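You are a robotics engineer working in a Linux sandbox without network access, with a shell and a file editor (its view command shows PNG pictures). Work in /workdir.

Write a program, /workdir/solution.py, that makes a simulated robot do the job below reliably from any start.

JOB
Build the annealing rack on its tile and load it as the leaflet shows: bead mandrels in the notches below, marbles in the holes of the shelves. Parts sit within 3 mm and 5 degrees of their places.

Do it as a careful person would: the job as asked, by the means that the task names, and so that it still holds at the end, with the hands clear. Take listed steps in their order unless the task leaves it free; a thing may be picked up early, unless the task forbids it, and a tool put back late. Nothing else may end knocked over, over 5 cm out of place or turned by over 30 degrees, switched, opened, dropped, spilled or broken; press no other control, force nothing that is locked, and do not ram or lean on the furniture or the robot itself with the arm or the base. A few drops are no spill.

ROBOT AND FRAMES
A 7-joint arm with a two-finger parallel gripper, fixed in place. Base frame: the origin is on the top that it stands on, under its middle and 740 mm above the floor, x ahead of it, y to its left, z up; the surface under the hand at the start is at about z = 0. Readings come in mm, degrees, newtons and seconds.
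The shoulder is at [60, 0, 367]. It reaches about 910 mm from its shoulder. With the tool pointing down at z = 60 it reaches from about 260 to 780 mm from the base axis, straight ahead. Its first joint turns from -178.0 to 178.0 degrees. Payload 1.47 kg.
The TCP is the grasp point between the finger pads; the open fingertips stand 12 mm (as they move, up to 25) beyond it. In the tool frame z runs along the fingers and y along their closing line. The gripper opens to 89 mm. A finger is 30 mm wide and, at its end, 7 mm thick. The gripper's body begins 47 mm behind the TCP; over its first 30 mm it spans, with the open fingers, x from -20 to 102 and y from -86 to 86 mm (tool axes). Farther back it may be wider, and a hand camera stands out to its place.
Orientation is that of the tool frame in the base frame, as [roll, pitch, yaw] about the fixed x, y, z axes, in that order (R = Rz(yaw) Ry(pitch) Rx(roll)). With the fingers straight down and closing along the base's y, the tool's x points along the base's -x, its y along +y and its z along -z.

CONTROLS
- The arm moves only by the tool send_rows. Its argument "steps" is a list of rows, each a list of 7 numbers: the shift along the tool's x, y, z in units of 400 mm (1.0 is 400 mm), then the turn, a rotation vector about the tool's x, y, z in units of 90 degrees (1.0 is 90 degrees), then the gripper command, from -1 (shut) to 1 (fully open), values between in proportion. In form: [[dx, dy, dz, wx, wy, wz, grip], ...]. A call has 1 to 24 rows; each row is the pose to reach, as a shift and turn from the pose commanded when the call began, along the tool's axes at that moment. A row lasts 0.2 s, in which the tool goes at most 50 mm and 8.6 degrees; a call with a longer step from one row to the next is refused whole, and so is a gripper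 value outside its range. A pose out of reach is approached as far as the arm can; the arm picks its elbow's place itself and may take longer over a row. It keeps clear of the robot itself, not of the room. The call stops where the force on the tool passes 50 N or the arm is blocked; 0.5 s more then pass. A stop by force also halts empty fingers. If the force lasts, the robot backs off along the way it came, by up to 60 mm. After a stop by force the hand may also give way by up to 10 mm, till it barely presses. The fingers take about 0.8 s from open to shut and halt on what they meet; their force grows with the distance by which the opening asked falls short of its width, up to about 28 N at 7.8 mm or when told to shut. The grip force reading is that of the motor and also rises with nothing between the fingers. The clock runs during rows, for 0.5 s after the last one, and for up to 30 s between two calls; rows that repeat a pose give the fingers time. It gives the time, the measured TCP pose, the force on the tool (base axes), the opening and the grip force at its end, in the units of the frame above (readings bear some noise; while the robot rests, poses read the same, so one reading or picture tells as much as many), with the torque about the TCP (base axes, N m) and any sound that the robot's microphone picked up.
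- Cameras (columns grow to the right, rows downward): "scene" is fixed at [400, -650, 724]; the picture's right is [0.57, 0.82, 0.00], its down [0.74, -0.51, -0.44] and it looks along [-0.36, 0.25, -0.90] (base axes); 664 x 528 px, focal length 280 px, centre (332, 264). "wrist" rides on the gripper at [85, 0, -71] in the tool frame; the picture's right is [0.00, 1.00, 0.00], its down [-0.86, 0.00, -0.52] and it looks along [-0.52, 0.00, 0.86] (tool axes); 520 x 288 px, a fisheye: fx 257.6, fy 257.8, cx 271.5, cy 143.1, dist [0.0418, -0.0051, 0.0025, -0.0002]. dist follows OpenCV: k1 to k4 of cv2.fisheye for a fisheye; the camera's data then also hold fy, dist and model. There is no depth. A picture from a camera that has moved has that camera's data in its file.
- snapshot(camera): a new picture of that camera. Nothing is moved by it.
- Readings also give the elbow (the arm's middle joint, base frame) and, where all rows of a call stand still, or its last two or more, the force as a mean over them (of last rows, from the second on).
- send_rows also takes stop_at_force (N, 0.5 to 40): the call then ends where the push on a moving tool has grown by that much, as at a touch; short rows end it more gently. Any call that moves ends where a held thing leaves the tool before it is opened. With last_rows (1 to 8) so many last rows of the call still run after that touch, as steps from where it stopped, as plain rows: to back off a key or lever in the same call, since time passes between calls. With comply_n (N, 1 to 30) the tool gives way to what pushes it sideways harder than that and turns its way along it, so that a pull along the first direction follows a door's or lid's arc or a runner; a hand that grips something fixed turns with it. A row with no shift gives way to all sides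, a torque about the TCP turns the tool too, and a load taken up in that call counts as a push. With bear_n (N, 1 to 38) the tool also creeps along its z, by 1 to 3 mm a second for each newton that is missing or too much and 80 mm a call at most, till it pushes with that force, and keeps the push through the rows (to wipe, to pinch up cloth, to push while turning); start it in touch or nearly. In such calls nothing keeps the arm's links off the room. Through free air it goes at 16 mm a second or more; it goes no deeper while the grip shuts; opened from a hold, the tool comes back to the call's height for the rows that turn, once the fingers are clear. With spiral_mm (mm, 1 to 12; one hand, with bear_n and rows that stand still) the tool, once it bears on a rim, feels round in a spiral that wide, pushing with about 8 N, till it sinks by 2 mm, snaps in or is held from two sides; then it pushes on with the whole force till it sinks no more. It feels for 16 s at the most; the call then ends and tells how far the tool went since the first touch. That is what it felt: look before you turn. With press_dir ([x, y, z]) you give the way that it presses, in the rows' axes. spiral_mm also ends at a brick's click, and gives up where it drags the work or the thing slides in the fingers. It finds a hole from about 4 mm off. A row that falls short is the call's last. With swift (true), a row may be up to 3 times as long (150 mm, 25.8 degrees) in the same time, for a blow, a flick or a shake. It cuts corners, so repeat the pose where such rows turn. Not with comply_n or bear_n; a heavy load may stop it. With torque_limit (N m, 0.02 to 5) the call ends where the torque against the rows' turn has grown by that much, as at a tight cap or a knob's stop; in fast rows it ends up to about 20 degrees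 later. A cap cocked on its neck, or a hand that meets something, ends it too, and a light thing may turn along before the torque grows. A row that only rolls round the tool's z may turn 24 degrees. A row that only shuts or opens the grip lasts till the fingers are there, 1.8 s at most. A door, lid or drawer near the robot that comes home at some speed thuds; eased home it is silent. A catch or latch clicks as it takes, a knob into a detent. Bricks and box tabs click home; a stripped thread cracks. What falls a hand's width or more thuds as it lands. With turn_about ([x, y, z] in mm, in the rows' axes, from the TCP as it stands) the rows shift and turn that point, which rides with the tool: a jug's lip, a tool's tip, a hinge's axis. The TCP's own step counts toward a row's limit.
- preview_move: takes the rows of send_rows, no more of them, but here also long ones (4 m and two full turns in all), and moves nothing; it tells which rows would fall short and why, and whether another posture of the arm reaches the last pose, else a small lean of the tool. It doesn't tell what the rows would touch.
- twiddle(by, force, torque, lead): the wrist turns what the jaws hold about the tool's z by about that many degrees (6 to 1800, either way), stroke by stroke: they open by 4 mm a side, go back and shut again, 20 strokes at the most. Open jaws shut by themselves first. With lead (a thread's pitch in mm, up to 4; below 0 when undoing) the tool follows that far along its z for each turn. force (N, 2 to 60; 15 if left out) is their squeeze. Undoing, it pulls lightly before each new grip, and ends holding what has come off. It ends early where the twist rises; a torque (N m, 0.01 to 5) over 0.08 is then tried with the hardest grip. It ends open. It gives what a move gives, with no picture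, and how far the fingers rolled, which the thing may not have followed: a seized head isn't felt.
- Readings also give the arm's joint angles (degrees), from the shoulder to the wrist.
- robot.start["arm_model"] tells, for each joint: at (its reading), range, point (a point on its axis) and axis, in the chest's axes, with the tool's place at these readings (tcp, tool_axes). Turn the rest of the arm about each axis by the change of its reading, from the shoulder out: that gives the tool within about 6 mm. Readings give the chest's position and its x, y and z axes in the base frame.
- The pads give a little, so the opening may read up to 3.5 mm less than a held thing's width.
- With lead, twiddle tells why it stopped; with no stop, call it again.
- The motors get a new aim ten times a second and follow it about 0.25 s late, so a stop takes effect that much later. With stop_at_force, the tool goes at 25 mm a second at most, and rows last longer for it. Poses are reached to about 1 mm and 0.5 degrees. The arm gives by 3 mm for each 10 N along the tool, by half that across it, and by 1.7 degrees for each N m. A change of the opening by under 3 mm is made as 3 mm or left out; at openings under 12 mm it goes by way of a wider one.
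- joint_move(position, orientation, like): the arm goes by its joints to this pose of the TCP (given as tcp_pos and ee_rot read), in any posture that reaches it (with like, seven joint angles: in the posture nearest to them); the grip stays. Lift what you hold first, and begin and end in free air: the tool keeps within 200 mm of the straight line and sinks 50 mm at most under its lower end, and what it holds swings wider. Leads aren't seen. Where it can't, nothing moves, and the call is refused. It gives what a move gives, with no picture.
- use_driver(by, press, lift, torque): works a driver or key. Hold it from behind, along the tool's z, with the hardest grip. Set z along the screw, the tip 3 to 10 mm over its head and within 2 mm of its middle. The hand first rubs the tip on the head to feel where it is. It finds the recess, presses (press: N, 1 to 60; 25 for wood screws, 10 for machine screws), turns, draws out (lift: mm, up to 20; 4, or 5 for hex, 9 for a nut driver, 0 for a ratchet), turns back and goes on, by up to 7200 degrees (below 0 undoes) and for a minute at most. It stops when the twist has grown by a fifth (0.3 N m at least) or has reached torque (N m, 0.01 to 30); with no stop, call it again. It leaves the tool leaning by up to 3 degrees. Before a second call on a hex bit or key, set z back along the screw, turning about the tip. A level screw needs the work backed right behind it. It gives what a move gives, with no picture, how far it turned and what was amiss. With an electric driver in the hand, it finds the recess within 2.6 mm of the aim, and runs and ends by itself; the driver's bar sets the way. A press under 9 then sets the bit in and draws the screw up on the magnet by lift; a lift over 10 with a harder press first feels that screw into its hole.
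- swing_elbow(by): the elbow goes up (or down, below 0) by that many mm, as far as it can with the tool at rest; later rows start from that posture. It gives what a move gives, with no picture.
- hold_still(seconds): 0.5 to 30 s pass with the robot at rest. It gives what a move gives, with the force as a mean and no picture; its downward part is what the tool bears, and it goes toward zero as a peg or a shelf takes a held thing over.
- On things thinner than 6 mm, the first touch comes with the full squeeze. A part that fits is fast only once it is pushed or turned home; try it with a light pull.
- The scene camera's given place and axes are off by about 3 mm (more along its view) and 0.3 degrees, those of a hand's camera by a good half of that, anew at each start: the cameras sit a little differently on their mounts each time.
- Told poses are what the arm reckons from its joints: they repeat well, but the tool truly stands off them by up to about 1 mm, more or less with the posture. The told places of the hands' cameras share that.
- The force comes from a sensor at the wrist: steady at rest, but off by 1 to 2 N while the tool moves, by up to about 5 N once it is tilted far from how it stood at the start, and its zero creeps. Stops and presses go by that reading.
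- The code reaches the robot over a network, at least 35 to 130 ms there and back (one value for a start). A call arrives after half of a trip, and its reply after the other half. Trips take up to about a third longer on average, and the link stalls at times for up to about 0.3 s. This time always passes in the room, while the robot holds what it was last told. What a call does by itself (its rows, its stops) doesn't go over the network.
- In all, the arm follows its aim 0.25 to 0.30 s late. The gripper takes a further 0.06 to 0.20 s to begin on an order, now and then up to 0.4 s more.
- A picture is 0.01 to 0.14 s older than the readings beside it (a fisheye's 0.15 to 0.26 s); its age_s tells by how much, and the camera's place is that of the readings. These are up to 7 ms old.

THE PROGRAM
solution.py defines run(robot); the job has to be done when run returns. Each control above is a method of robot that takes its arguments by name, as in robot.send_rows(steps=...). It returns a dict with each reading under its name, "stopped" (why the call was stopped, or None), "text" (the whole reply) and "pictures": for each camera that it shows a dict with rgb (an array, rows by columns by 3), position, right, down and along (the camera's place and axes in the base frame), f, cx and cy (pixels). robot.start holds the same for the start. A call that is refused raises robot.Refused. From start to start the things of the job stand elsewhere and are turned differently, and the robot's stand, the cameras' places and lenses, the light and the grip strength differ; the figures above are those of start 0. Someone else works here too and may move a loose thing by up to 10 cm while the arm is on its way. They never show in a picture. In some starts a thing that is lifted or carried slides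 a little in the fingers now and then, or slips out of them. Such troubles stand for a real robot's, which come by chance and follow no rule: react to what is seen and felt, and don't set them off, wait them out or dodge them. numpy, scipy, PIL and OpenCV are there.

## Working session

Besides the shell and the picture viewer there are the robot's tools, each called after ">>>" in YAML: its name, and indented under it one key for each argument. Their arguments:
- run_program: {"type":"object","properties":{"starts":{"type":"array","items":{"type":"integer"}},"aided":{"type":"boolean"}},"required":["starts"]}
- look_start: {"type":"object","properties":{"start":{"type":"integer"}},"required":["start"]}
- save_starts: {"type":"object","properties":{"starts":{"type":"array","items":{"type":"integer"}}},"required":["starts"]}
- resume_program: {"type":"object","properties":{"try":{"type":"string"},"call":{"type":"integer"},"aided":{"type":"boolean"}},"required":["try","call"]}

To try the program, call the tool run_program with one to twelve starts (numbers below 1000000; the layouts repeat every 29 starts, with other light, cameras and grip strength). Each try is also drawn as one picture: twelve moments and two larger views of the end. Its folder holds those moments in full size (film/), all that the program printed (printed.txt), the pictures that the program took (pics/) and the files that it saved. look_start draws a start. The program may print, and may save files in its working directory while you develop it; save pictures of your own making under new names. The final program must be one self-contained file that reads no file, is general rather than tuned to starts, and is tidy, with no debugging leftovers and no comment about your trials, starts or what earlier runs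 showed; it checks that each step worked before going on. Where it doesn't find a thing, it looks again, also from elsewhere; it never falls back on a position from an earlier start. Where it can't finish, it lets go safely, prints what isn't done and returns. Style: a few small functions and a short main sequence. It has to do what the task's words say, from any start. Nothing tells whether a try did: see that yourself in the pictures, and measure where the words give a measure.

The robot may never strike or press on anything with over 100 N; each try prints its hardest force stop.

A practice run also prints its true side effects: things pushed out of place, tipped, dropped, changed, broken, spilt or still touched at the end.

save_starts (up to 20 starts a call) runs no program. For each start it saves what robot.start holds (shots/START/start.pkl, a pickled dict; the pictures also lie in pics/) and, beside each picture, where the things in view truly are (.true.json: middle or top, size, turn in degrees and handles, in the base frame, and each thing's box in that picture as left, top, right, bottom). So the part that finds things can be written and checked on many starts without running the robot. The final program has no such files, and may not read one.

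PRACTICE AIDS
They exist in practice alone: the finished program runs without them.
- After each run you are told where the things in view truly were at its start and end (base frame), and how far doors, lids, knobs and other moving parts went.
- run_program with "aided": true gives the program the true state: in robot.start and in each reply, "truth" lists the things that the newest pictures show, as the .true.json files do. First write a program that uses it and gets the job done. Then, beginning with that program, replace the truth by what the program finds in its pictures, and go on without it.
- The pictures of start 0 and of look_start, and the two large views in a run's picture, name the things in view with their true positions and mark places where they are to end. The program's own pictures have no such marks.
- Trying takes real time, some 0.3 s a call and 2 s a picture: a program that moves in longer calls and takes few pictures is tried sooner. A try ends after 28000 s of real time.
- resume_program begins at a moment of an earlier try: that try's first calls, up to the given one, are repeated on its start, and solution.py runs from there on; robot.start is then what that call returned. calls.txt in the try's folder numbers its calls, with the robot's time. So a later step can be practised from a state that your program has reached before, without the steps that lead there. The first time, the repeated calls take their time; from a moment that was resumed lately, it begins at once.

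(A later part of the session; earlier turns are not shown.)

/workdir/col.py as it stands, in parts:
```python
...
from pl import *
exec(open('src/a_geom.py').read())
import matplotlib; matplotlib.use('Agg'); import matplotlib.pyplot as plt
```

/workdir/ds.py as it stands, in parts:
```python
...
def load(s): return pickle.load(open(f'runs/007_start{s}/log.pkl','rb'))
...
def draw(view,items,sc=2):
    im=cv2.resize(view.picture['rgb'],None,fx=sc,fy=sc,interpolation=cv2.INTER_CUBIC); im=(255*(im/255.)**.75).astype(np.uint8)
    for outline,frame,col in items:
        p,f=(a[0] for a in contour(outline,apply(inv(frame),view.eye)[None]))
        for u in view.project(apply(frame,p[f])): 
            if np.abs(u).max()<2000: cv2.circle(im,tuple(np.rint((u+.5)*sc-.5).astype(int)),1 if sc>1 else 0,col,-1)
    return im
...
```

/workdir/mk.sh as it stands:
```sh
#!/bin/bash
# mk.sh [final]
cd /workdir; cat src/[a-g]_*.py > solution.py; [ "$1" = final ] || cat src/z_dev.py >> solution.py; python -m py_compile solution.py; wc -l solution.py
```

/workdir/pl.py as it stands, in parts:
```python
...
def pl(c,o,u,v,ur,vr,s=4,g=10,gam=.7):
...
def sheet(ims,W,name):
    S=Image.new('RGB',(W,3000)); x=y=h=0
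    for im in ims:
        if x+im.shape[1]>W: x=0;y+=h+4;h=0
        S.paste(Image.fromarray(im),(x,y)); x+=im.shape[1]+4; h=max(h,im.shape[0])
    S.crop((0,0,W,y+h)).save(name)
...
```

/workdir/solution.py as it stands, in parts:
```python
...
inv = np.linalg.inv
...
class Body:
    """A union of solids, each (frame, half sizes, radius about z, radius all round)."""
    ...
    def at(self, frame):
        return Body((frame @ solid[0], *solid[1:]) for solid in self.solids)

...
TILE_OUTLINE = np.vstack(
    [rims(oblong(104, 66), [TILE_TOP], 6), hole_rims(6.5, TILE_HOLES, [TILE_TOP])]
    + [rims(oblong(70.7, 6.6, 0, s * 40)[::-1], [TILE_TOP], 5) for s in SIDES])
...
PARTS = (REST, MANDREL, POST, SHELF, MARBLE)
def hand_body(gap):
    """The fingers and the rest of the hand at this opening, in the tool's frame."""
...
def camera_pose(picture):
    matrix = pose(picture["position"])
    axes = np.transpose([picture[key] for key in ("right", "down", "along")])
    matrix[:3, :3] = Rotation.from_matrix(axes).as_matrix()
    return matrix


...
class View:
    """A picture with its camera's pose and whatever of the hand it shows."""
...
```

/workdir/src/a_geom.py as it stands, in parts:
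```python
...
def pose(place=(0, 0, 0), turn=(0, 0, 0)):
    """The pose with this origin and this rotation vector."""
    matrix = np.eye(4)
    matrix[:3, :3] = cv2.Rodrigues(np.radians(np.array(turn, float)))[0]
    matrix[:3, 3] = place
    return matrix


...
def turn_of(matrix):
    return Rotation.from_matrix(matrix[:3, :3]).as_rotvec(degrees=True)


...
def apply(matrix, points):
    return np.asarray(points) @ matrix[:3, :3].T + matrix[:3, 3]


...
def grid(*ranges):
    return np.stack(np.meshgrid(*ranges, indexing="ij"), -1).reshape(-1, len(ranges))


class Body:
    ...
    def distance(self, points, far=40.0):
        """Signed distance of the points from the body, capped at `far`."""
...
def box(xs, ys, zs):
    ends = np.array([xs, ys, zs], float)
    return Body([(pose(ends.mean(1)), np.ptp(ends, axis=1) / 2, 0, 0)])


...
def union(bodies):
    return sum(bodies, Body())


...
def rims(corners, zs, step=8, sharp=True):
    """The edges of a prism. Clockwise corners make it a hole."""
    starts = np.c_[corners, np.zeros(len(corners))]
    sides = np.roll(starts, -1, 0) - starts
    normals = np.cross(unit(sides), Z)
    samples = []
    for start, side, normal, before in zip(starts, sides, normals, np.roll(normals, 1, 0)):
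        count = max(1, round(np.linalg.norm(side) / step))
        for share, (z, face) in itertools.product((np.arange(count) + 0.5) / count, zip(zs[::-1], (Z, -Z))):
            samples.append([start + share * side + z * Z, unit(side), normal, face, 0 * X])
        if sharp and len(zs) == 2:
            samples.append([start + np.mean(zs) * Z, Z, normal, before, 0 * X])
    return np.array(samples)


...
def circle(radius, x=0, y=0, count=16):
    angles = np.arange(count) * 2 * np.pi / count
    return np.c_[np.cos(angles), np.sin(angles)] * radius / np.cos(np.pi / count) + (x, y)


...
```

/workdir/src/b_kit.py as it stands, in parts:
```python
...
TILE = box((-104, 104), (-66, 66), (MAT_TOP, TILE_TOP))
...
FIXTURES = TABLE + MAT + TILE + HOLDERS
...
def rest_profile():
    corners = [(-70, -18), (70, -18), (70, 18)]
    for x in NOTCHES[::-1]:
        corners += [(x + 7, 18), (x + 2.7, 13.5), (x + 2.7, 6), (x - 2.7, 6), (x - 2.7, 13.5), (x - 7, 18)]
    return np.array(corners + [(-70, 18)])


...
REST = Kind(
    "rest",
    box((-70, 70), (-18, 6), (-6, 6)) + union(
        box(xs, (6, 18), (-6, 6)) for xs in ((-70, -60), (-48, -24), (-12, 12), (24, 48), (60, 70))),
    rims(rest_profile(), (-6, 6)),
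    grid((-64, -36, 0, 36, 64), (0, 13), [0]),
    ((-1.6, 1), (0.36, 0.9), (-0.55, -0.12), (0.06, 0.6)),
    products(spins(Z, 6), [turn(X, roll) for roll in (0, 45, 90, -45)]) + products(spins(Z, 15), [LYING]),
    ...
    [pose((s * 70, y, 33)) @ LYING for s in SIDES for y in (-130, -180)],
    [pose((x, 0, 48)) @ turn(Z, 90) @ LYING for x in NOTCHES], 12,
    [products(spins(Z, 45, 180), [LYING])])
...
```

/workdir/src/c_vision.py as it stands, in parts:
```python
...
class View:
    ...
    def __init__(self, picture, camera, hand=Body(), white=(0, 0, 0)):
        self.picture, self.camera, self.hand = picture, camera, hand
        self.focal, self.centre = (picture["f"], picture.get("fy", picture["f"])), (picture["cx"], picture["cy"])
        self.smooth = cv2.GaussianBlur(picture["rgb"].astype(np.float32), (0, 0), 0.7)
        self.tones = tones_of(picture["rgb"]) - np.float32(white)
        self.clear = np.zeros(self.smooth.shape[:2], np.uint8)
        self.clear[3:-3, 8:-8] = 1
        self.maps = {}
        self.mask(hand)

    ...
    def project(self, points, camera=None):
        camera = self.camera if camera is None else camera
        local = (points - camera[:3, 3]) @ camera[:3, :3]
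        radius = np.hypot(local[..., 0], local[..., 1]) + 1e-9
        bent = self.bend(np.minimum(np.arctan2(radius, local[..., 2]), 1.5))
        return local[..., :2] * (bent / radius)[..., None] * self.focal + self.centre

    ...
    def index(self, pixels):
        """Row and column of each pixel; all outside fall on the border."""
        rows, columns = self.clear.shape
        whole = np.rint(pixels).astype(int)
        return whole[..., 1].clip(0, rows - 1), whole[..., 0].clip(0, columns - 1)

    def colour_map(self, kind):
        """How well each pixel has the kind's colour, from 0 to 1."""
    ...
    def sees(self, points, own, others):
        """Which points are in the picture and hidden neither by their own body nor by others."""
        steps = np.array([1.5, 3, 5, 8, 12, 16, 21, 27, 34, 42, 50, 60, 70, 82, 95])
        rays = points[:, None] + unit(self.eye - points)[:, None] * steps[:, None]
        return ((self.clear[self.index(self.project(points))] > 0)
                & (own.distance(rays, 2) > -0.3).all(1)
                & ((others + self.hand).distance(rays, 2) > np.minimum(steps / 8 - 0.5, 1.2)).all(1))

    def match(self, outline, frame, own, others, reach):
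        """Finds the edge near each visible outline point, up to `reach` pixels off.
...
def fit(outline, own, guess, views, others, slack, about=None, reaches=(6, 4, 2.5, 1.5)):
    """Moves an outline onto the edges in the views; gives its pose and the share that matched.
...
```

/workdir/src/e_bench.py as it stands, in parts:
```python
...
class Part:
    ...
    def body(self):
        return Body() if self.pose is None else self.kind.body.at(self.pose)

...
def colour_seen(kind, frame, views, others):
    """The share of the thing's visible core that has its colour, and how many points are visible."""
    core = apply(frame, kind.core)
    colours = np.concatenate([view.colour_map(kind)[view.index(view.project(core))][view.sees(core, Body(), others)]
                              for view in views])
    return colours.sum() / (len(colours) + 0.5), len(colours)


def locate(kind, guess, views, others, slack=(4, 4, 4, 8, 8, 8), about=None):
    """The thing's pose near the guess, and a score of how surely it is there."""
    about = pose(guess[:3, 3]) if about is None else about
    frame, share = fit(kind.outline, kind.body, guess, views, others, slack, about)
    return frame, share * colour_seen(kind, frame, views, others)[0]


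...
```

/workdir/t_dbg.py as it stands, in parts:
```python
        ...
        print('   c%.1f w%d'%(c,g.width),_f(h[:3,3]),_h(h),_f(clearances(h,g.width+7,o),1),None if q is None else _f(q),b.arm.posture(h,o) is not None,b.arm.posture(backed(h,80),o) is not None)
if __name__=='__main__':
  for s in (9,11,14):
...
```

```bash
cd /workdir
cat runs/008_start23/log.txt; cat > sv.py <<'E'
# sv.py run shot... : pictures with the fits drawn
exec(open('ds.py').read())
import glob
from pl import sheet
def shots_of(run): return pickle.load(open(glob.glob(f'runs/*{run}*')[-1]+'/shots.pkl','rb'))
def view_of(e):
    p,h,g=e['shot']; K=inv(e['kit']); return View(p,K@camera_pose(p)@e['mount'],sum(hand_body(g),Body()).at(K@h),e['white'])
KN={k.name:k for k in PARTS}
if __name__=='__main__':
    S=shots_of(sys.argv[1]); ims=[]; sc=2 if len(sys.argv)<=4 else 1.5 if len(sys.argv)<=8 else 1
    for i in sys.argv[2:]:
        e=S[int(i)]; v=view_of(e)
        im=draw(v,[(TILE_OUTLINE if n=='tile' else KN[n].outline,f,(0,255,255) if n=='tile' else (255,0,0)) for n,f,g in e['fits']],sc); cv2.putText(im,i,(5,20),0,.6,(255,255,0),2); ims.append(im)
    sheet(ims,1045 if sc==2 else 1580,'v/a.png')
E
python sv.py 008 -2 -1
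```

```text
    t1 move (379.9,338.4,400.0)hd-180 ln-0 err (0.3,0.0,0.3) (0.1,0.0,0.0) F (-0.1,0.2,-0.2) gap 88.7  
    shot 0
    shot 1
    t8 travel (190.0,-113.0,199.7)hd-90 ln25 via z200 [13, -5, 1, 152, 51, 16, -78]
    shot 2
    t11 travel (-0.0,-113.0,199.7)hd-90 ln25 via z200 [-11, 16, 4, 124, 40, 30, -86]
    shot 3
    t14 travel (-190.0,-113.0,199.7)hd-90 ln25 via z200 [-22, 45, 4, 78, 27, 50, -82]
    shot 4
    t21 travel (-190.0,33.0,199.7)hd90 ln25 via z200 [-16, 50, -2, 65, -21, 78, 124]
    shot 5
    t24 travel (0.0,33.0,199.7)hd90 ln25 via z200 [-8, 18, -1, 116, -22, 63, 139]
    shot 6
    t26 travel (190.0,33.0,199.7)hd90 ln25 via z200 [2, -4, 7, 144, -16, 62, 154]
    shot 7
    tile (-0.8,-1.4,-0.0)(0.0,0.0,0.1) 0.95
STOCK re(-217,-20,35)t90 re(217,-20,35)t90 ma(-70,-130,33) ma(-70,-180,33) ma(70,-130,33) ma(70,-180,33) po(-209,-237,36)t0 po(-18,146,11)t90 po(-111,99,50)t0 po(251,92,50)t0 sh(-278,-40,32) sh(278,-40,32) ma(-166,-105,37) ma(-166,-165,37) ma(166,-105,37) ma(166,-165,37)
MOVE rest (217,-20,35) -> (0,40,40) w 12 cost 0.1 (216.5,-19.8,59.3)hd-90 ln0 (-0.0,40.0,64.3)hd180 ln-0 cpu 32
    t61 travel (216.5,-19.8,114.3)hd-90 ln0 via z114 [5, 1, 5, 160, 0, 20, -34]
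    shot 8
    locate rest (215.4,-19.7,34.4) d (-1.1,0.1,-0.6) (0.6,0.9,-0.1) score 0.66
    jaws 30 29.9 0.1 F (0.4,0.1,-0.0)
    t65 move (215.4,-19.7,99.3)hd-90 ln0 err (0.1,-0.2,0.2) (0.1,-0.1,0.1) F (0.4,-0.1,0.5) gap 29.9  
    t68 move (215.4,-19.7,59.3)hd-90 ln0 err (0.0,-0.3,0.2) (0.1,-0.1,0.1) F (0.2,-0.4,0.3) gap 29.9  
    jaws 0 11.9 21.8 F (0.2,-0.4,0.8)
    t71 move (215.4,-19.7,84.3)hd-90 ln0 err (0.1,0.2,-0.3) (0.2,-0.1,0.1) F (0.3,-0.1,-1.5) gap 11.9  
    t72 move (215.5,-19.5,147.5)hd-90 ln-0 err (0.1,0.6,-0.2) (-0.0,0.0,0.0) F (0.5,-0.2,-1.1) gap 11.9  
    t77 move (-0.3,40.0,82.5)hd180 ln-0 err (0.0,0.2,-0.1) (-0.2,0.1,0.1) F (0.6,-0.1,-0.6) gap 11.9  
    t77 travel (-0.3,40.0,82.5)hd180 ln-0 via z83 [-17, 24, -1, 133, 1, 23, 26]
    shot 9
    locate rest (-0.3,40.5,58.1) d (-0.4,0.2,0.1) (0.1,-0.4,-0.0) score 0.31
  !! put the rest has shifted in the fingers
END cpu 32
```

View /workdir/v/a.png

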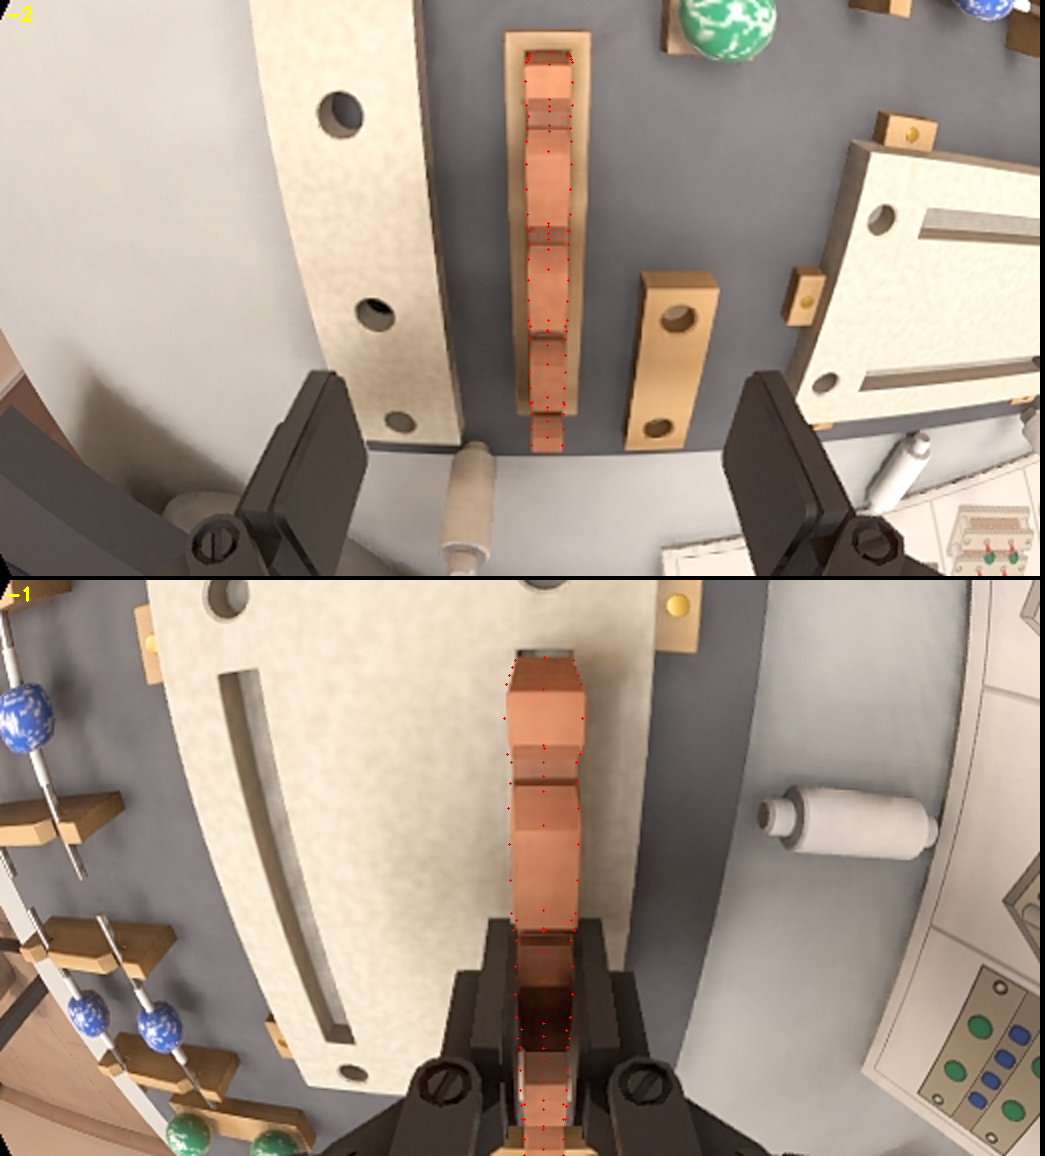

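```bash
cd /workdir && python - <<'E'
g=open('src/a_geom.py').read()
g=g.replace("""        if sharp and len(zs) == 2:
            samples.append([start + np.mean(zs) * Z, Z, normal, before, 0 * X])
""","""        if sharp and len(zs) == 2:
            samples += [[start + z * Z, Z, normal, before, 0 * X] for z in np.linspace(*zs, 5)[1:-1]]
""")
open('src/a_geom.py','w').write(g)
E
cat > sm.py <<'E'
# sm.py run shot... : matched samples of the fits (green good, red not)
src=open('sv.py').read(); exec(src[:src.index('if __name__')]); exec(open('src/e_bench.py').read())
S=shots_of(sys.argv[1]); ims=[]; sc=2 if len(sys.argv)<=4 else 1.5
for i in sys.argv[2:]:
    e=S[int(i)]; v=view_of(e); im=draw(v,[],sc); m=cv2.resize(v.clear,None,fx=sc,fy=sc,interpolation=0)==0; im[m]=im[m]*.7+(0,0,70)
    for n,f,g in e['fits']:
        ol,b,o=(TILE_OUTLINE,TILE,Body()) if n=='tile' else (KN[n].outline,KN[n].body,FIXTURES)
        P,N,F,W=v.match(ol,f,b,o,1.5); u=v.project(apply(f,P)); d=((u-F)*N).sum(1); q=W*np.exp(-d*d/1.5)
        for a,b_ in zip(u,q): cv2.circle(im,tuple(np.rint((a+.5)*sc-.5).astype(int)),2 if sc==2 else 1,(int(255*(1-b_)),int(255*b_),0),-1)
        print(i,n,len(P),'share %.2f'%(q.sum()/(len(q)+4)),'mean out %.2f'%np.average(d,weights=W+1e-9), colour_seen(KN[n],f,[v],o) if n!='tile' else '')
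    ims.append(im)
sheet(ims,1045 if sc==2 else 1580,'v/a.png')
E
python sm.py 008 -1
```

```text
-1 rest 44 share 0.52 mean out 0.01 (np.float32(0.5882353), 8)
```

View /workdir/v/a.png

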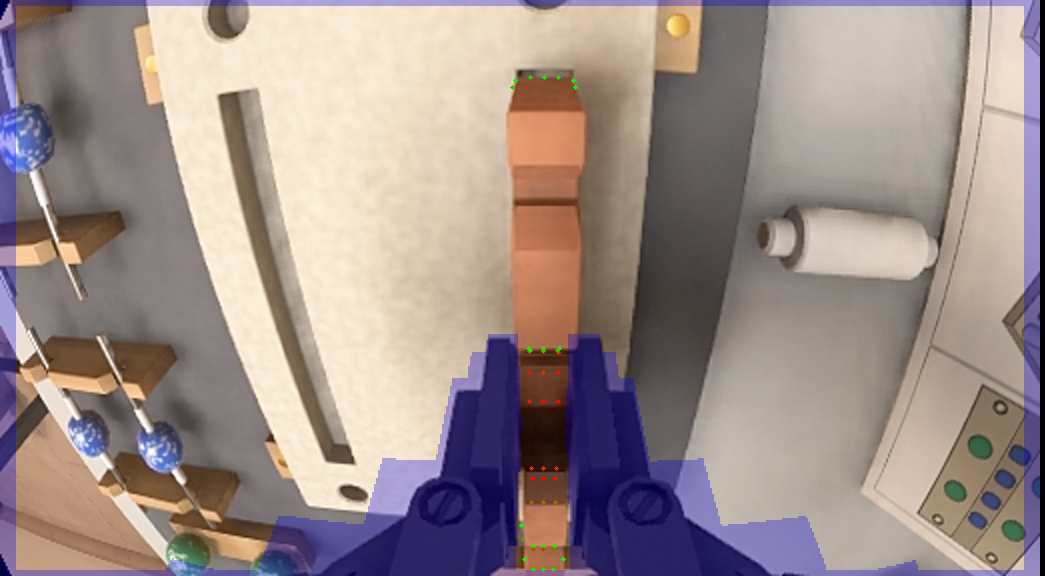

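```bash
cd /workdir && python - <<'E'
c=open('src/c_vision.py').read()
c=c.replace("((others + self.hand).distance(rays, 2)","(others.distance(rays, 2)").replace("self.picture, self.camera, self.hand = picture, camera, hand","self.picture, self.camera = picture, camera")
open('src/c_vision.py','w').write(c)
E
python sm.py 008 -1 -2; ./mk.sh
```

```text
-1 rest 88 share 0.53 mean out -0.15 (np.float32(0.6666667), 10)
-2 rest 117 share 0.64 mean out 0.05 (np.float32(0.95238096), 10)
1310 solution.py
```

>>> run_program:
  starts: [23]

```text
start 23: the program crashed; ended at 79 s after 36 calls; force stops 0; side effects: setter comb is still touched; picture: runs/009_start23/film.png
truly, at the start (base frame, mm): notched mandrel rest middle [681.0, -247.0, 35.0], turned -135.0 degrees; narrow kiln shelf middle [739.0, -276.0, 32.0], turned -135.0 degrees; notched mandrel rest middle [375.0, 59.0, 35.0], turned -135.0 degrees; narrow kiln shelf middle [346.0, 117.0, 32.0], turned -135.0 degrees; kiln post middle [830.0, -88.0, 36.0], turned -74.0 degrees; sea swirl marble middle [748.0, -109.0, 37.0], turned 135.0 degrees; bead mandrel middle [691.0, -30.0, 33.0], turned 135.0 degrees; kiln post middle [272.0, 4.0, 50.0], turned -166.0 degrees; sea swirl marble middle [513.0, 126.0, 37.0], turned 135.0 degrees; bead mandrel middle [592.0, 69.0, 33.0], turned 135.0 degrees; kiln post middle [523.0, -256.0, 50.0], turned 110.0 degrees; sea swirl marble middle [706.0, -151.0, 37.0], turned 135.0 degrees; bead mandrel middle [656.0, -65.0, 33.0], turned 135.0 degrees; kiln post middle [423.0, -224.0, 11.0], turned -48.0 degrees; sea swirl marble middle [471.0, 84.0, 37.0], turned 135.0 degrees; bead mandrel middle [556.0, 33.0, 33.0], turned 135.0 degrees
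truly, at the end (base frame, mm): notched mandrel rest middle [681.0, -247.0, 35.0], turned -135.0 degrees; narrow kiln shelf middle [739.0, -276.0, 32.0], turned -135.0 degrees; notched mandrel rest middle [486.0, -136.0, 53.0], turned 135.0 degrees; narrow kiln shelf middle [346.0, 117.0, 32.0], turned -135.0 degrees; kiln post middle [830.0, -88.0, 36.0], turned -74.0 degrees; sea swirl marble middle [748.0, -109.0, 37.0], turned 135.0 degrees; bead mandrel middle [691.0, -30.0, 33.0], turned 135.0 degrees; kiln post middle [272.0, 4.0, 50.0], turned -166.0 degrees; sea swirl marble middle [513.0, 126.0, 37.0], turned 135.0 degrees; bead mandrel middle [592.0, 69.0, 33.0], turned 135.0 degrees; kiln post middle [523.0, -256.0, 50.0], turned 110.0 degrees; sea swirl marble middle [706.0, -151.0, 37.0], turned 135.0 degrees; bead mandrel middle [656.0, -65.0, 33.0], turned 135.0 degrees; kiln post middle [423.0, -224.0, 11.0], turned -48.0 degrees; sea swirl marble middle [471.0, 84.0, 37.0], turned 135.0 degrees; bead mandrel middle [556.0, 33.0, 33.0], turned 135.0 degrees
Traceback (most recent call last):
  File "solution.py", line 1308, in run
    try: _run(robot)
         ~~~~^^^^^^^
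  File "solution.py", line 1266, in run
    put(bench, move, take(bench, move))
    ~~~^^^^^^^^^^^^^^^^^^^^^^^^^^^^^^^^
  File "solution.py", line 1279, in new
    try: r = old(*a, **k)
             ~~~^^^^^^^^^
  File "solution.py", line 1235, in put
    held, target = sight(bench, move, held)
                   ~~~~~^^^^^^^^^^^^^^^^^^^
  File "solution.py", line 1223, in sight
    raise Trouble(f"the {kind.name} has shifted in the fingers")
<run_path>.Trouble: the rest has shifted in the fingers
```

```bash
cd /workdir && tail -n 4 runs/009*/log.txt; python sm.py 009 -1; cat > t1.py <<'E'
src=open('sv.py').read(); exec(src[:src.index('if __name__')])
e=shots_of('009')[-1]; v=view_of(e); f=e['fits'][0][1]; print(e['white'])
i=v.index(v.project(apply(f,REST.core))); print(np.c_[REST.core,v.tones[i]*100,v.colour_map(REST)[i],v.smooth[i]].round(1))
E
python t1.py
```

```text
    shot 9
    locate rest (0.8,39.9,58.3) d (0.7,0.0,0.4) (0.1,-3.1,-0.4) score 0.31
  !! put the rest has shifted in the fingers
END cpu 34
-1 rest 90 share 0.48 mean out 0.01 (np.float32(0.6572145), 10)
[ 0.1015873   0.09594274 -0.1462338 ]
[[ -64.     0.     0.  -104.5   51.6  -32.6    1.   146.1   77.5   46.7]
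 [ -64.    13.     0.   -61.3   38.3  -32.3    0.5  197.8  119.9   73.3]
 [ -36.     0.     0.  -162.    46.9  -26.8    0.4   79.    44.    28.5]
 [ -36.    13.     0.   -80.2   48.3  -28.2    1.   184.2  102.3   66.1]
 [   0.     0.     0.  -174.9   57.7  -36.2    0.    79.1   39.3   23.1]
 [   0.    13.     0.  -356.   104.   -46.5    0.    18.5    4.4    1.4]
 [  36.     0.     0.   -77.2   47.5  -24.8    1.   188.5  105.7   70.7]
 [  36.    13.     0.   -85.4   49.1  -26.8    1.   176.3   97.1   63.6]
 [  64.     0.     0.   -62.1   45.4  -28.4    1.   214.9  123.1   79.3]
 [  64.    13.     0.   -59.6   44.4  -28.6    1.   218.3  126.4   81.4]]
```

View /workdir/v/a.png

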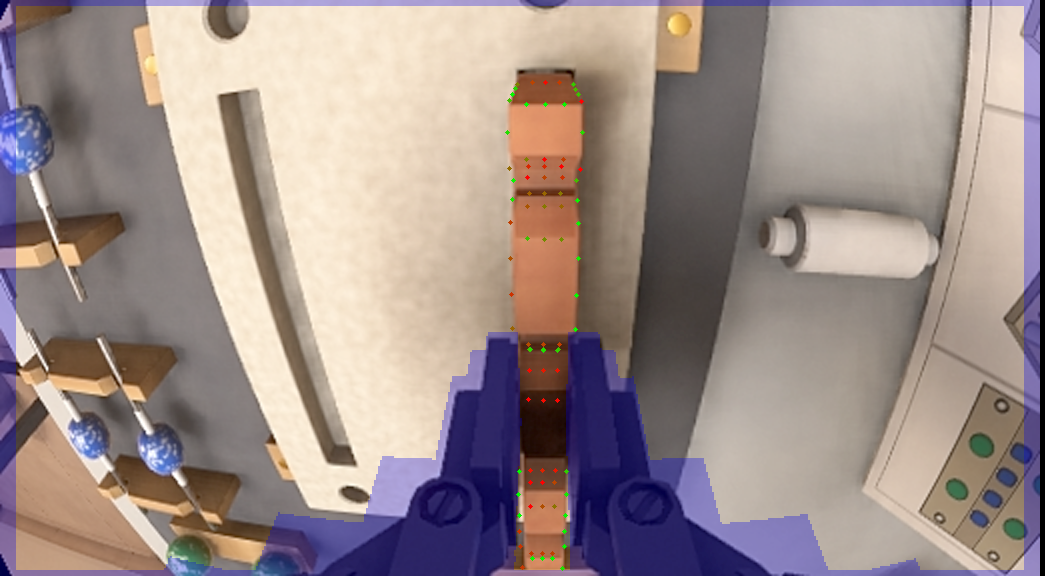

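```bash
cd /workdir && cat > t1.py <<'E'
src=open('sv.py').read(); exec(src[:src.index('if __name__')]); exec(open('src/e_bench.py').read())
ims=[]
for run in ('008','009'):
    e=shots_of(run)[-1]; v=view_of(e); g=e['fits'][0][2]; H=inv(e['kit'])@e['shot'][1]; held=inv(H)@g; res=[]
    for dz in (0,3,6,9):
        for dx in (-3,0,3):
            f,sh=fit(REST.outline,REST.body,H@pose((dx,0,dz))@held,[v],FIXTURES,(3,.5,3,1,4,1),H@pose(Z*15))
            D=inv(H)@f@inv(held); res.append((sh,f)); print(run,dx,dz,'%.2f'%sh,apply(D,Z*15).round(1)-Z*15,turn_of(D).round(1))
    ims.append(draw(v,[(REST.outline,max(res,key=lambda r:r[0])[1],(0,255,0))],4)[:,900:1300])
sheet(ims,820,'v/a.png')
E
python t1.py
```

```text
008 -3 0 0.44 [-2.8  0.4  0.5] [0.1 2.3 0. ]
008 0 0 0.56 [0.  0.3 0.3] [ 0.4 -0.6  0.2]
008 3 0 0.47 [ 1.8  0.2 -1.1] [ 0.1 -0.4  0.2]
008 -3 3 0.57 [-0.4  0.3 -0.3] [ 0.3 -0.   0.2]
008 0 3 0.56 [-0.   0.3  0.4] [ 0.3 -0.7  0.2]
008 3 3 0.39 [2.7 0.3 0.9] [ 0.2 -1.5  0.2]
008 -3 6 0.53 [0.  0.3 1.1] [ 0.4 -0.1  0.1]
008 0 6 0.45 [-0.1  0.4  6.3] [0.3 2.  0.1]
008 3 6 0.36 [1.4 0.3 6.9] [-0.5  0.3 -0.2]
008 -3 9 0.45 [-0.5  0.3  7. ] [0.1 1.6 0. ]
008 0 9 0.35 [0.6 0.1 8.7] [-0.2  2.2  0. ]
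008 3 9 0.37 [4.1 0.2 7.2] [ 0.2 -1.4  0.1]
009 -3 0 0.36 [-3.2  0.  -0.9] [-0.3 -2.3  0.4]
009 0 0 0.48 [-0.3  0.  -0.3] [-0.1 -3.2  0.4]
009 3 0 0.51 [1.6 0.2 2.6] [-0.2 -0.   0.1]
009 -3 3 0.47 [-3.5  0.3  5.2] [0.2 2.2 0. ]
009 0 3 0.62 [0.1 0.3 3.3] [-0.   0.2  0.2]
009 3 3 0.52 [1.3 0.3 3.5] [-0.  -0.6  0.2]
009 -3 6 0.58 [-0.9  0.3  4.3] [ 0.3 -0.3  0.1]
009 0 6 0.54 [0.1 0.3 4.2] [-0.1 -0.6  0.2]
009 3 6 0.47 [1.9 0.3 4.1] [-0.1 -1.8  0.1]
009 -3 9 0.54 [-0.4  0.2  6.4] [ 0.  -0.4  0.2]
009 0 9 0.51 [0.4 0.2 6.1] [-0.   1.8  0.2]
009 3 9 0.32 [ 1.5  0.3 11.2] [-0.1  0.4  0.1]
```

View /workdir/v/a.png

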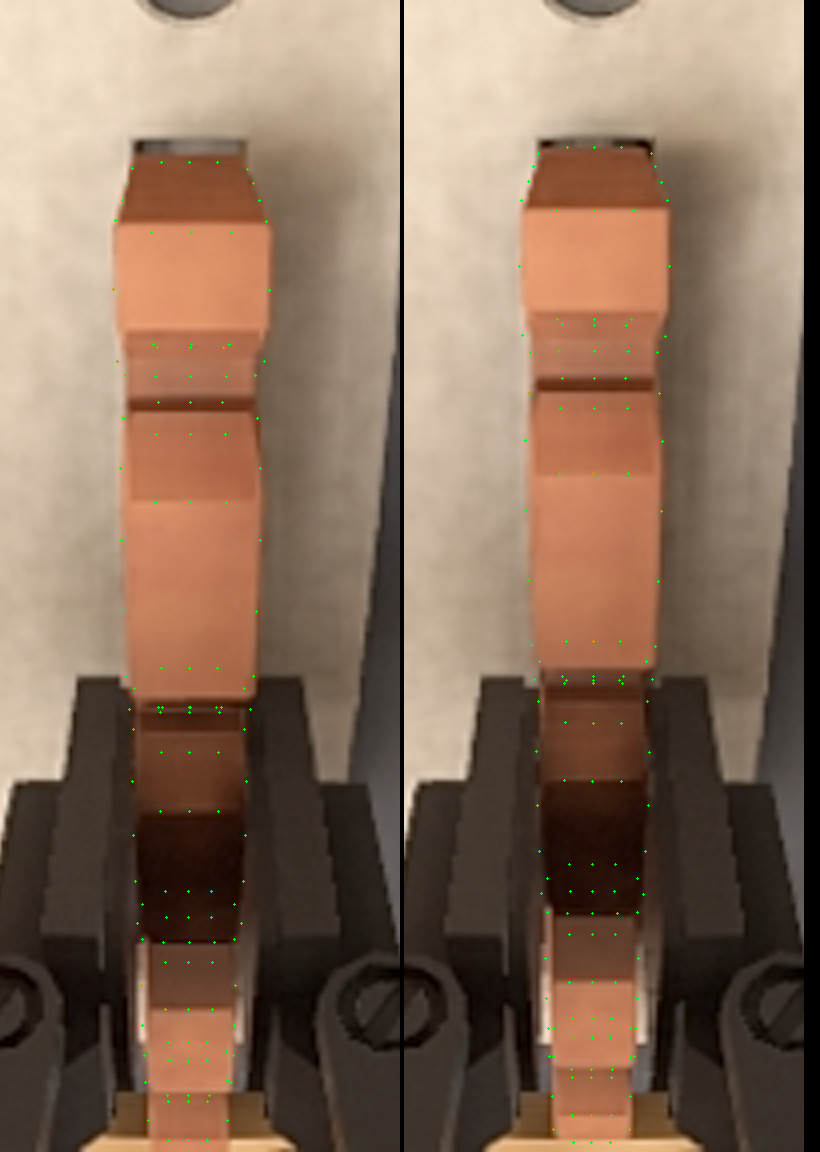

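```bash
cd /workdir && cat > t1.py <<'E'
src=open('sv.py').read(); exec(src[:src.index('if __name__')]); exec(open('src/e_bench.py').read())
def edges(v,f):
    xs=np.arange(-100,100,.05); P=grid(xs,[18],np.linspace(-3,3,7)); u=v.project(apply(f,P)).reshape(len(xs),7,2).astype(np.float32)
    im=np.log(cv2.remap(v.picture['rgb'].astype(np.float32),u,None,cv2.INTER_CUBIC).mean(1).clip(0)+8); s=np.linalg.norm(np.gradient(u[:,3],axis=0),axis=1)
    g=ndimage.gaussian_filter1d(im,5,axis=0,order=1)/s[:,None]; m=np.linalg.norm(g,axis=1)
    E=apply(inv(f),v.eye); print('eye',E.round(1))
    return E,[(xs[i],g[i].sum()) for i in range(10,len(xs)-10) if m[i]==m[i-10:i+11].max() and m[i]>.045 and 2<u[i,3,1]<286]
for run,k in (('008',8),('008',9),('009',9)):
    e=shots_of(run)[k]; v=view_of(e); g=e['fits'][0][2]
    t,sh=fit(TILE_OUTLINE,TILE,pose(),[v],REST.body.at(g),(1,1,.7,.05,.05,.3),reaches=(4,2.5,1.5)); print(t[:3,3].round(2),sh)
    if k==8: g=t@pose((216,-20,35))@pose(turn=turn_of(g))
    E,ed=edges(v,g); print(' '.join('%.1f(%+.2f)'%x for x in ed))
E
python t1.py; python - <<'E'
import pickle,sys
sys.path.insert(0,'/workdir')
import os; os.chdir('/workdir')
from pl import *
C=pickle.load(open('cams4.pkl','rb'))
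sheet([pl(C[9],[222,-20,0],Y,Z,(-85,55),(15,60),10,gam=1)],1500,'v/a.png'); print(C[9]['position'])
E
```

```text
[-0.53  0.11 -0.69] 0.9475994396172384
eye [ 86.  151.1  -0.9]
-72.5(-2.45) -70.9(+1.42) -62.0(-0.63) -60.6(+0.11) -54.1(-0.28) -49.4(-2.03) -48.2(+3.49) -44.8(-0.10) -26.0(-0.29) -22.0(-0.10) -19.5(-0.12) -15.3(-1.17) -13.6(+1.20) -11.6(+1.12) 9.7(-0.17) 18.9(-1.22) 20.2(+0.44) 23.7(-0.14) 25.1(+1.07) 46.2(-0.21) 53.0(-1.06) 53.9(+0.66) 57.9(-0.19) 61.4(+0.80) 70.1(-1.26) 73.9(+1.66) 75.8(+0.18) 77.0(+0.21) 78.4(-1.71)
[-0.23  0.19  0.19] 0.9320359884288932
eye [86.7 95.8  0.4]
-61.8(-0.90) -60.2(+0.17) -59.3(+0.17) -53.4(-0.09) -50.6(+0.08) -49.3(-0.28) -47.1(+1.11) -45.5(-0.26) -33.1(-0.12) -25.7(-1.37) -24.3(+0.37) -22.5(-0.10) -20.7(-0.08) -11.9(-3.44) -6.1(-0.26) -4.7(-0.13) -3.8(+0.08) -1.9(-0.15) 0.8(+0.08) 2.3(-0.02) 3.3(+0.14) 5.3(+0.17) 9.9(+1.37) 15.2(+0.08) 17.5(+0.11) 19.5(-0.11) 21.3(-1.28) 23.7(+1.22) 24.4(-0.93) 25.2(+1.73) 46.6(-0.30) 54.8(-1.52) 56.0(+0.94) 59.4(-0.07) 61.7(+0.50) 70.3(-0.87) 75.5(+0.38) 76.8(+0.85) 78.2(+0.08) 85.7(-0.54)
[0.08 0.4  0.38] 0.9293685070367882
eye [86.  95.9  0.5]
-64.0(+0.22) -62.3(-1.06) -60.8(+0.30) -56.2(+0.10) -54.5(-1.01) -53.1(+0.26) -48.3(-0.08) -45.7(-0.08) -42.9(-0.24) -40.8(+0.93) -38.4(-0.12) -20.1(-1.28) -8.9(+0.16) -7.3(-2.70) -5.0(+0.20) 0.6(-0.12) 3.1(-0.10) 4.8(+0.08) 6.0(-0.07) 9.0(+0.24) 10.5(+0.19) 14.1(+1.72) 18.3(+0.12) 19.8(-0.08) 21.9(-0.11) 24.5(-0.89) 26.3(+0.75) 28.4(+0.94) 48.5(-0.26) 55.9(-1.57) 57.0(+1.12) 60.4(-0.11) 62.7(+0.45) 70.8(-1.01) 76.2(+1.18) 77.7(+0.11) 85.2(-0.54)
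[300.74717966 -21.05328562 201.31003569]
```

View /workdir/v/a.png

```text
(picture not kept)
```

```bash
cd /workdir && python - <<'E'
b=open('src/b_kit.py').read()
b=b.replace("[(x + 7, 18), (x + 2.7, 13.5), (x + 2.7, 6), (x - 2.7, 6), (x - 2.7, 13.5), (x - 7, 18)]","[(x + 7.5, 18), (x + 2.8, 10), (x + 2.8, 7), (x - 2.8, 7), (x - 2.8, 10), (x - 7.5, 18)]")
b=b.replace("""    box((-70, 70), (-18, 6), (-6, 6)) + union(
        box(xs, (6, 18), (-6, 6)) for xs in ((-70, -60), (-48, -24), (-12, 12), (24, 48), (60, 70))),
    rims(rest_profile(), (-6, 6)),""","""    box((-70, 70), (-18, 7), (-6, 6)) + union(
        box(xs, (7, 18), (-6, 6)) for xs in ((-70, -61), (-47, -25), (-11, 11), (25, 47), (61, 70))),
    rims(rest_profile(), (-6, 6), 5),""")
b=b.replace("((-1.6, 1), (0.36, 0.9), (-0.55, -0.12), (0.06, 0.6))","((-4, 1), (0.35, 1.2), (-0.6, -0.12), (0.04, 0.8))").replace("pose((x, 0, 48))","pose((x, 0, 49))")
open('src/b_kit.py','w').write(b)
E
cat > t1.py <<'E'
src=open('sv.py').read(); exec(src[:src.index('if __name__')]); exec(open('src/e_bench.py').read())
for run in ('008','009'):
    e=shots_of(run)[-1]; v=view_of(e); g=e['fits'][0][2]; H=inv(e['kit'])@e['shot'][1]; held=inv(H)@g; res=[]
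    for dz in (0,3,6,9):
        for dx in (-3,0,3):
            f,sh=locate(REST,H@pose((dx,0,dz))@held,[v],FIXTURES,(2,.5,4,1,3,1),H@pose(Z*15))
            D=inv(H)@f@inv(held); res.append((sh,f)); print(run,dx,dz,'%.2f'%sh,apply(D,Z*15).round(1)-Z*15,turn_of(D).round(1))
E
python t1.py
```

```text
008 -3 0 0.55 [-0.6  0.3 -0.3] [0.3 0.5 0.1]
008 0 0 0.68 [ 0.3  0.3 -0.4] [ 0.4 -0.2  0.1]
008 3 0 0.50 [ 1.3  0.3 -0.4] [ 0.2 -1.1  0.2]
008 -3 3 0.67 [ 0.   0.3 -0.6] [ 0.3 -0.9  0.2]
008 0 3 0.68 [ 0.3  0.3 -0.4] [ 0.4 -0.2  0.2]
008 3 3 0.40 [1.8 0.4 2.6] [0.1 0.6 0.1]
008 -3 6 0.67 [ 0.2  0.3 -0.3] [ 0.4 -0.3  0.2]
008 0 6 0.51 [0.7 0.4 5.1] [0.2 3.1 0.1]
008 3 6 0.29 [1.8 0.3 8.5] [-0.3 -1.2 -0. ]
008 -3 9 0.46 [-0.1  0.4  5.9] [0.3 2.7 0.1]
008 0 9 0.51 [0.7 0.4 5.1] [0.1 3.1 0.1]
008 3 9 0.32 [3.8 0.1 8.4] [ 0.1 -2.2 -0.3]
009 -3 0 0.38 [-2.2  0.1  1.3] [ 0.2 -0.5  0.3]
009 0 0 0.71 [-0.   0.3  3.9] [ 0.  -0.2  0.2]
009 3 0 0.71 [0.  0.3 3.9] [ 0.  -0.2  0.2]
009 -3 3 0.54 [-1.7  0.3  4.1] [0.4 0.8 0.1]
009 0 3 0.71 [-0.   0.3  3.9] [-0.  -0.2  0.2]
009 3 3 0.62 [0.8 0.3 3. ] [-0.1  0.3  0.2]
009 -3 6 0.71 [-0.1  0.3  4.1] [ 0.1 -0.3  0.2]
009 0 6 0.71 [-0.   0.3  3.9] [-0.  -0.2  0.2]
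009 3 6 0.52 [0.9 0.3 6.5] [0.1 1.  0.2]
009 -3 9 0.71 [-0.1  0.3  4. ] [-0.  -0.3  0.1]
009 0 9 0.55 [0.  0.3 7. ] [0.  1.6 0.2]
009 3 9 0.30 [ 1.6  0.1 11.9] [ 0.  -0.2  0.4]
```

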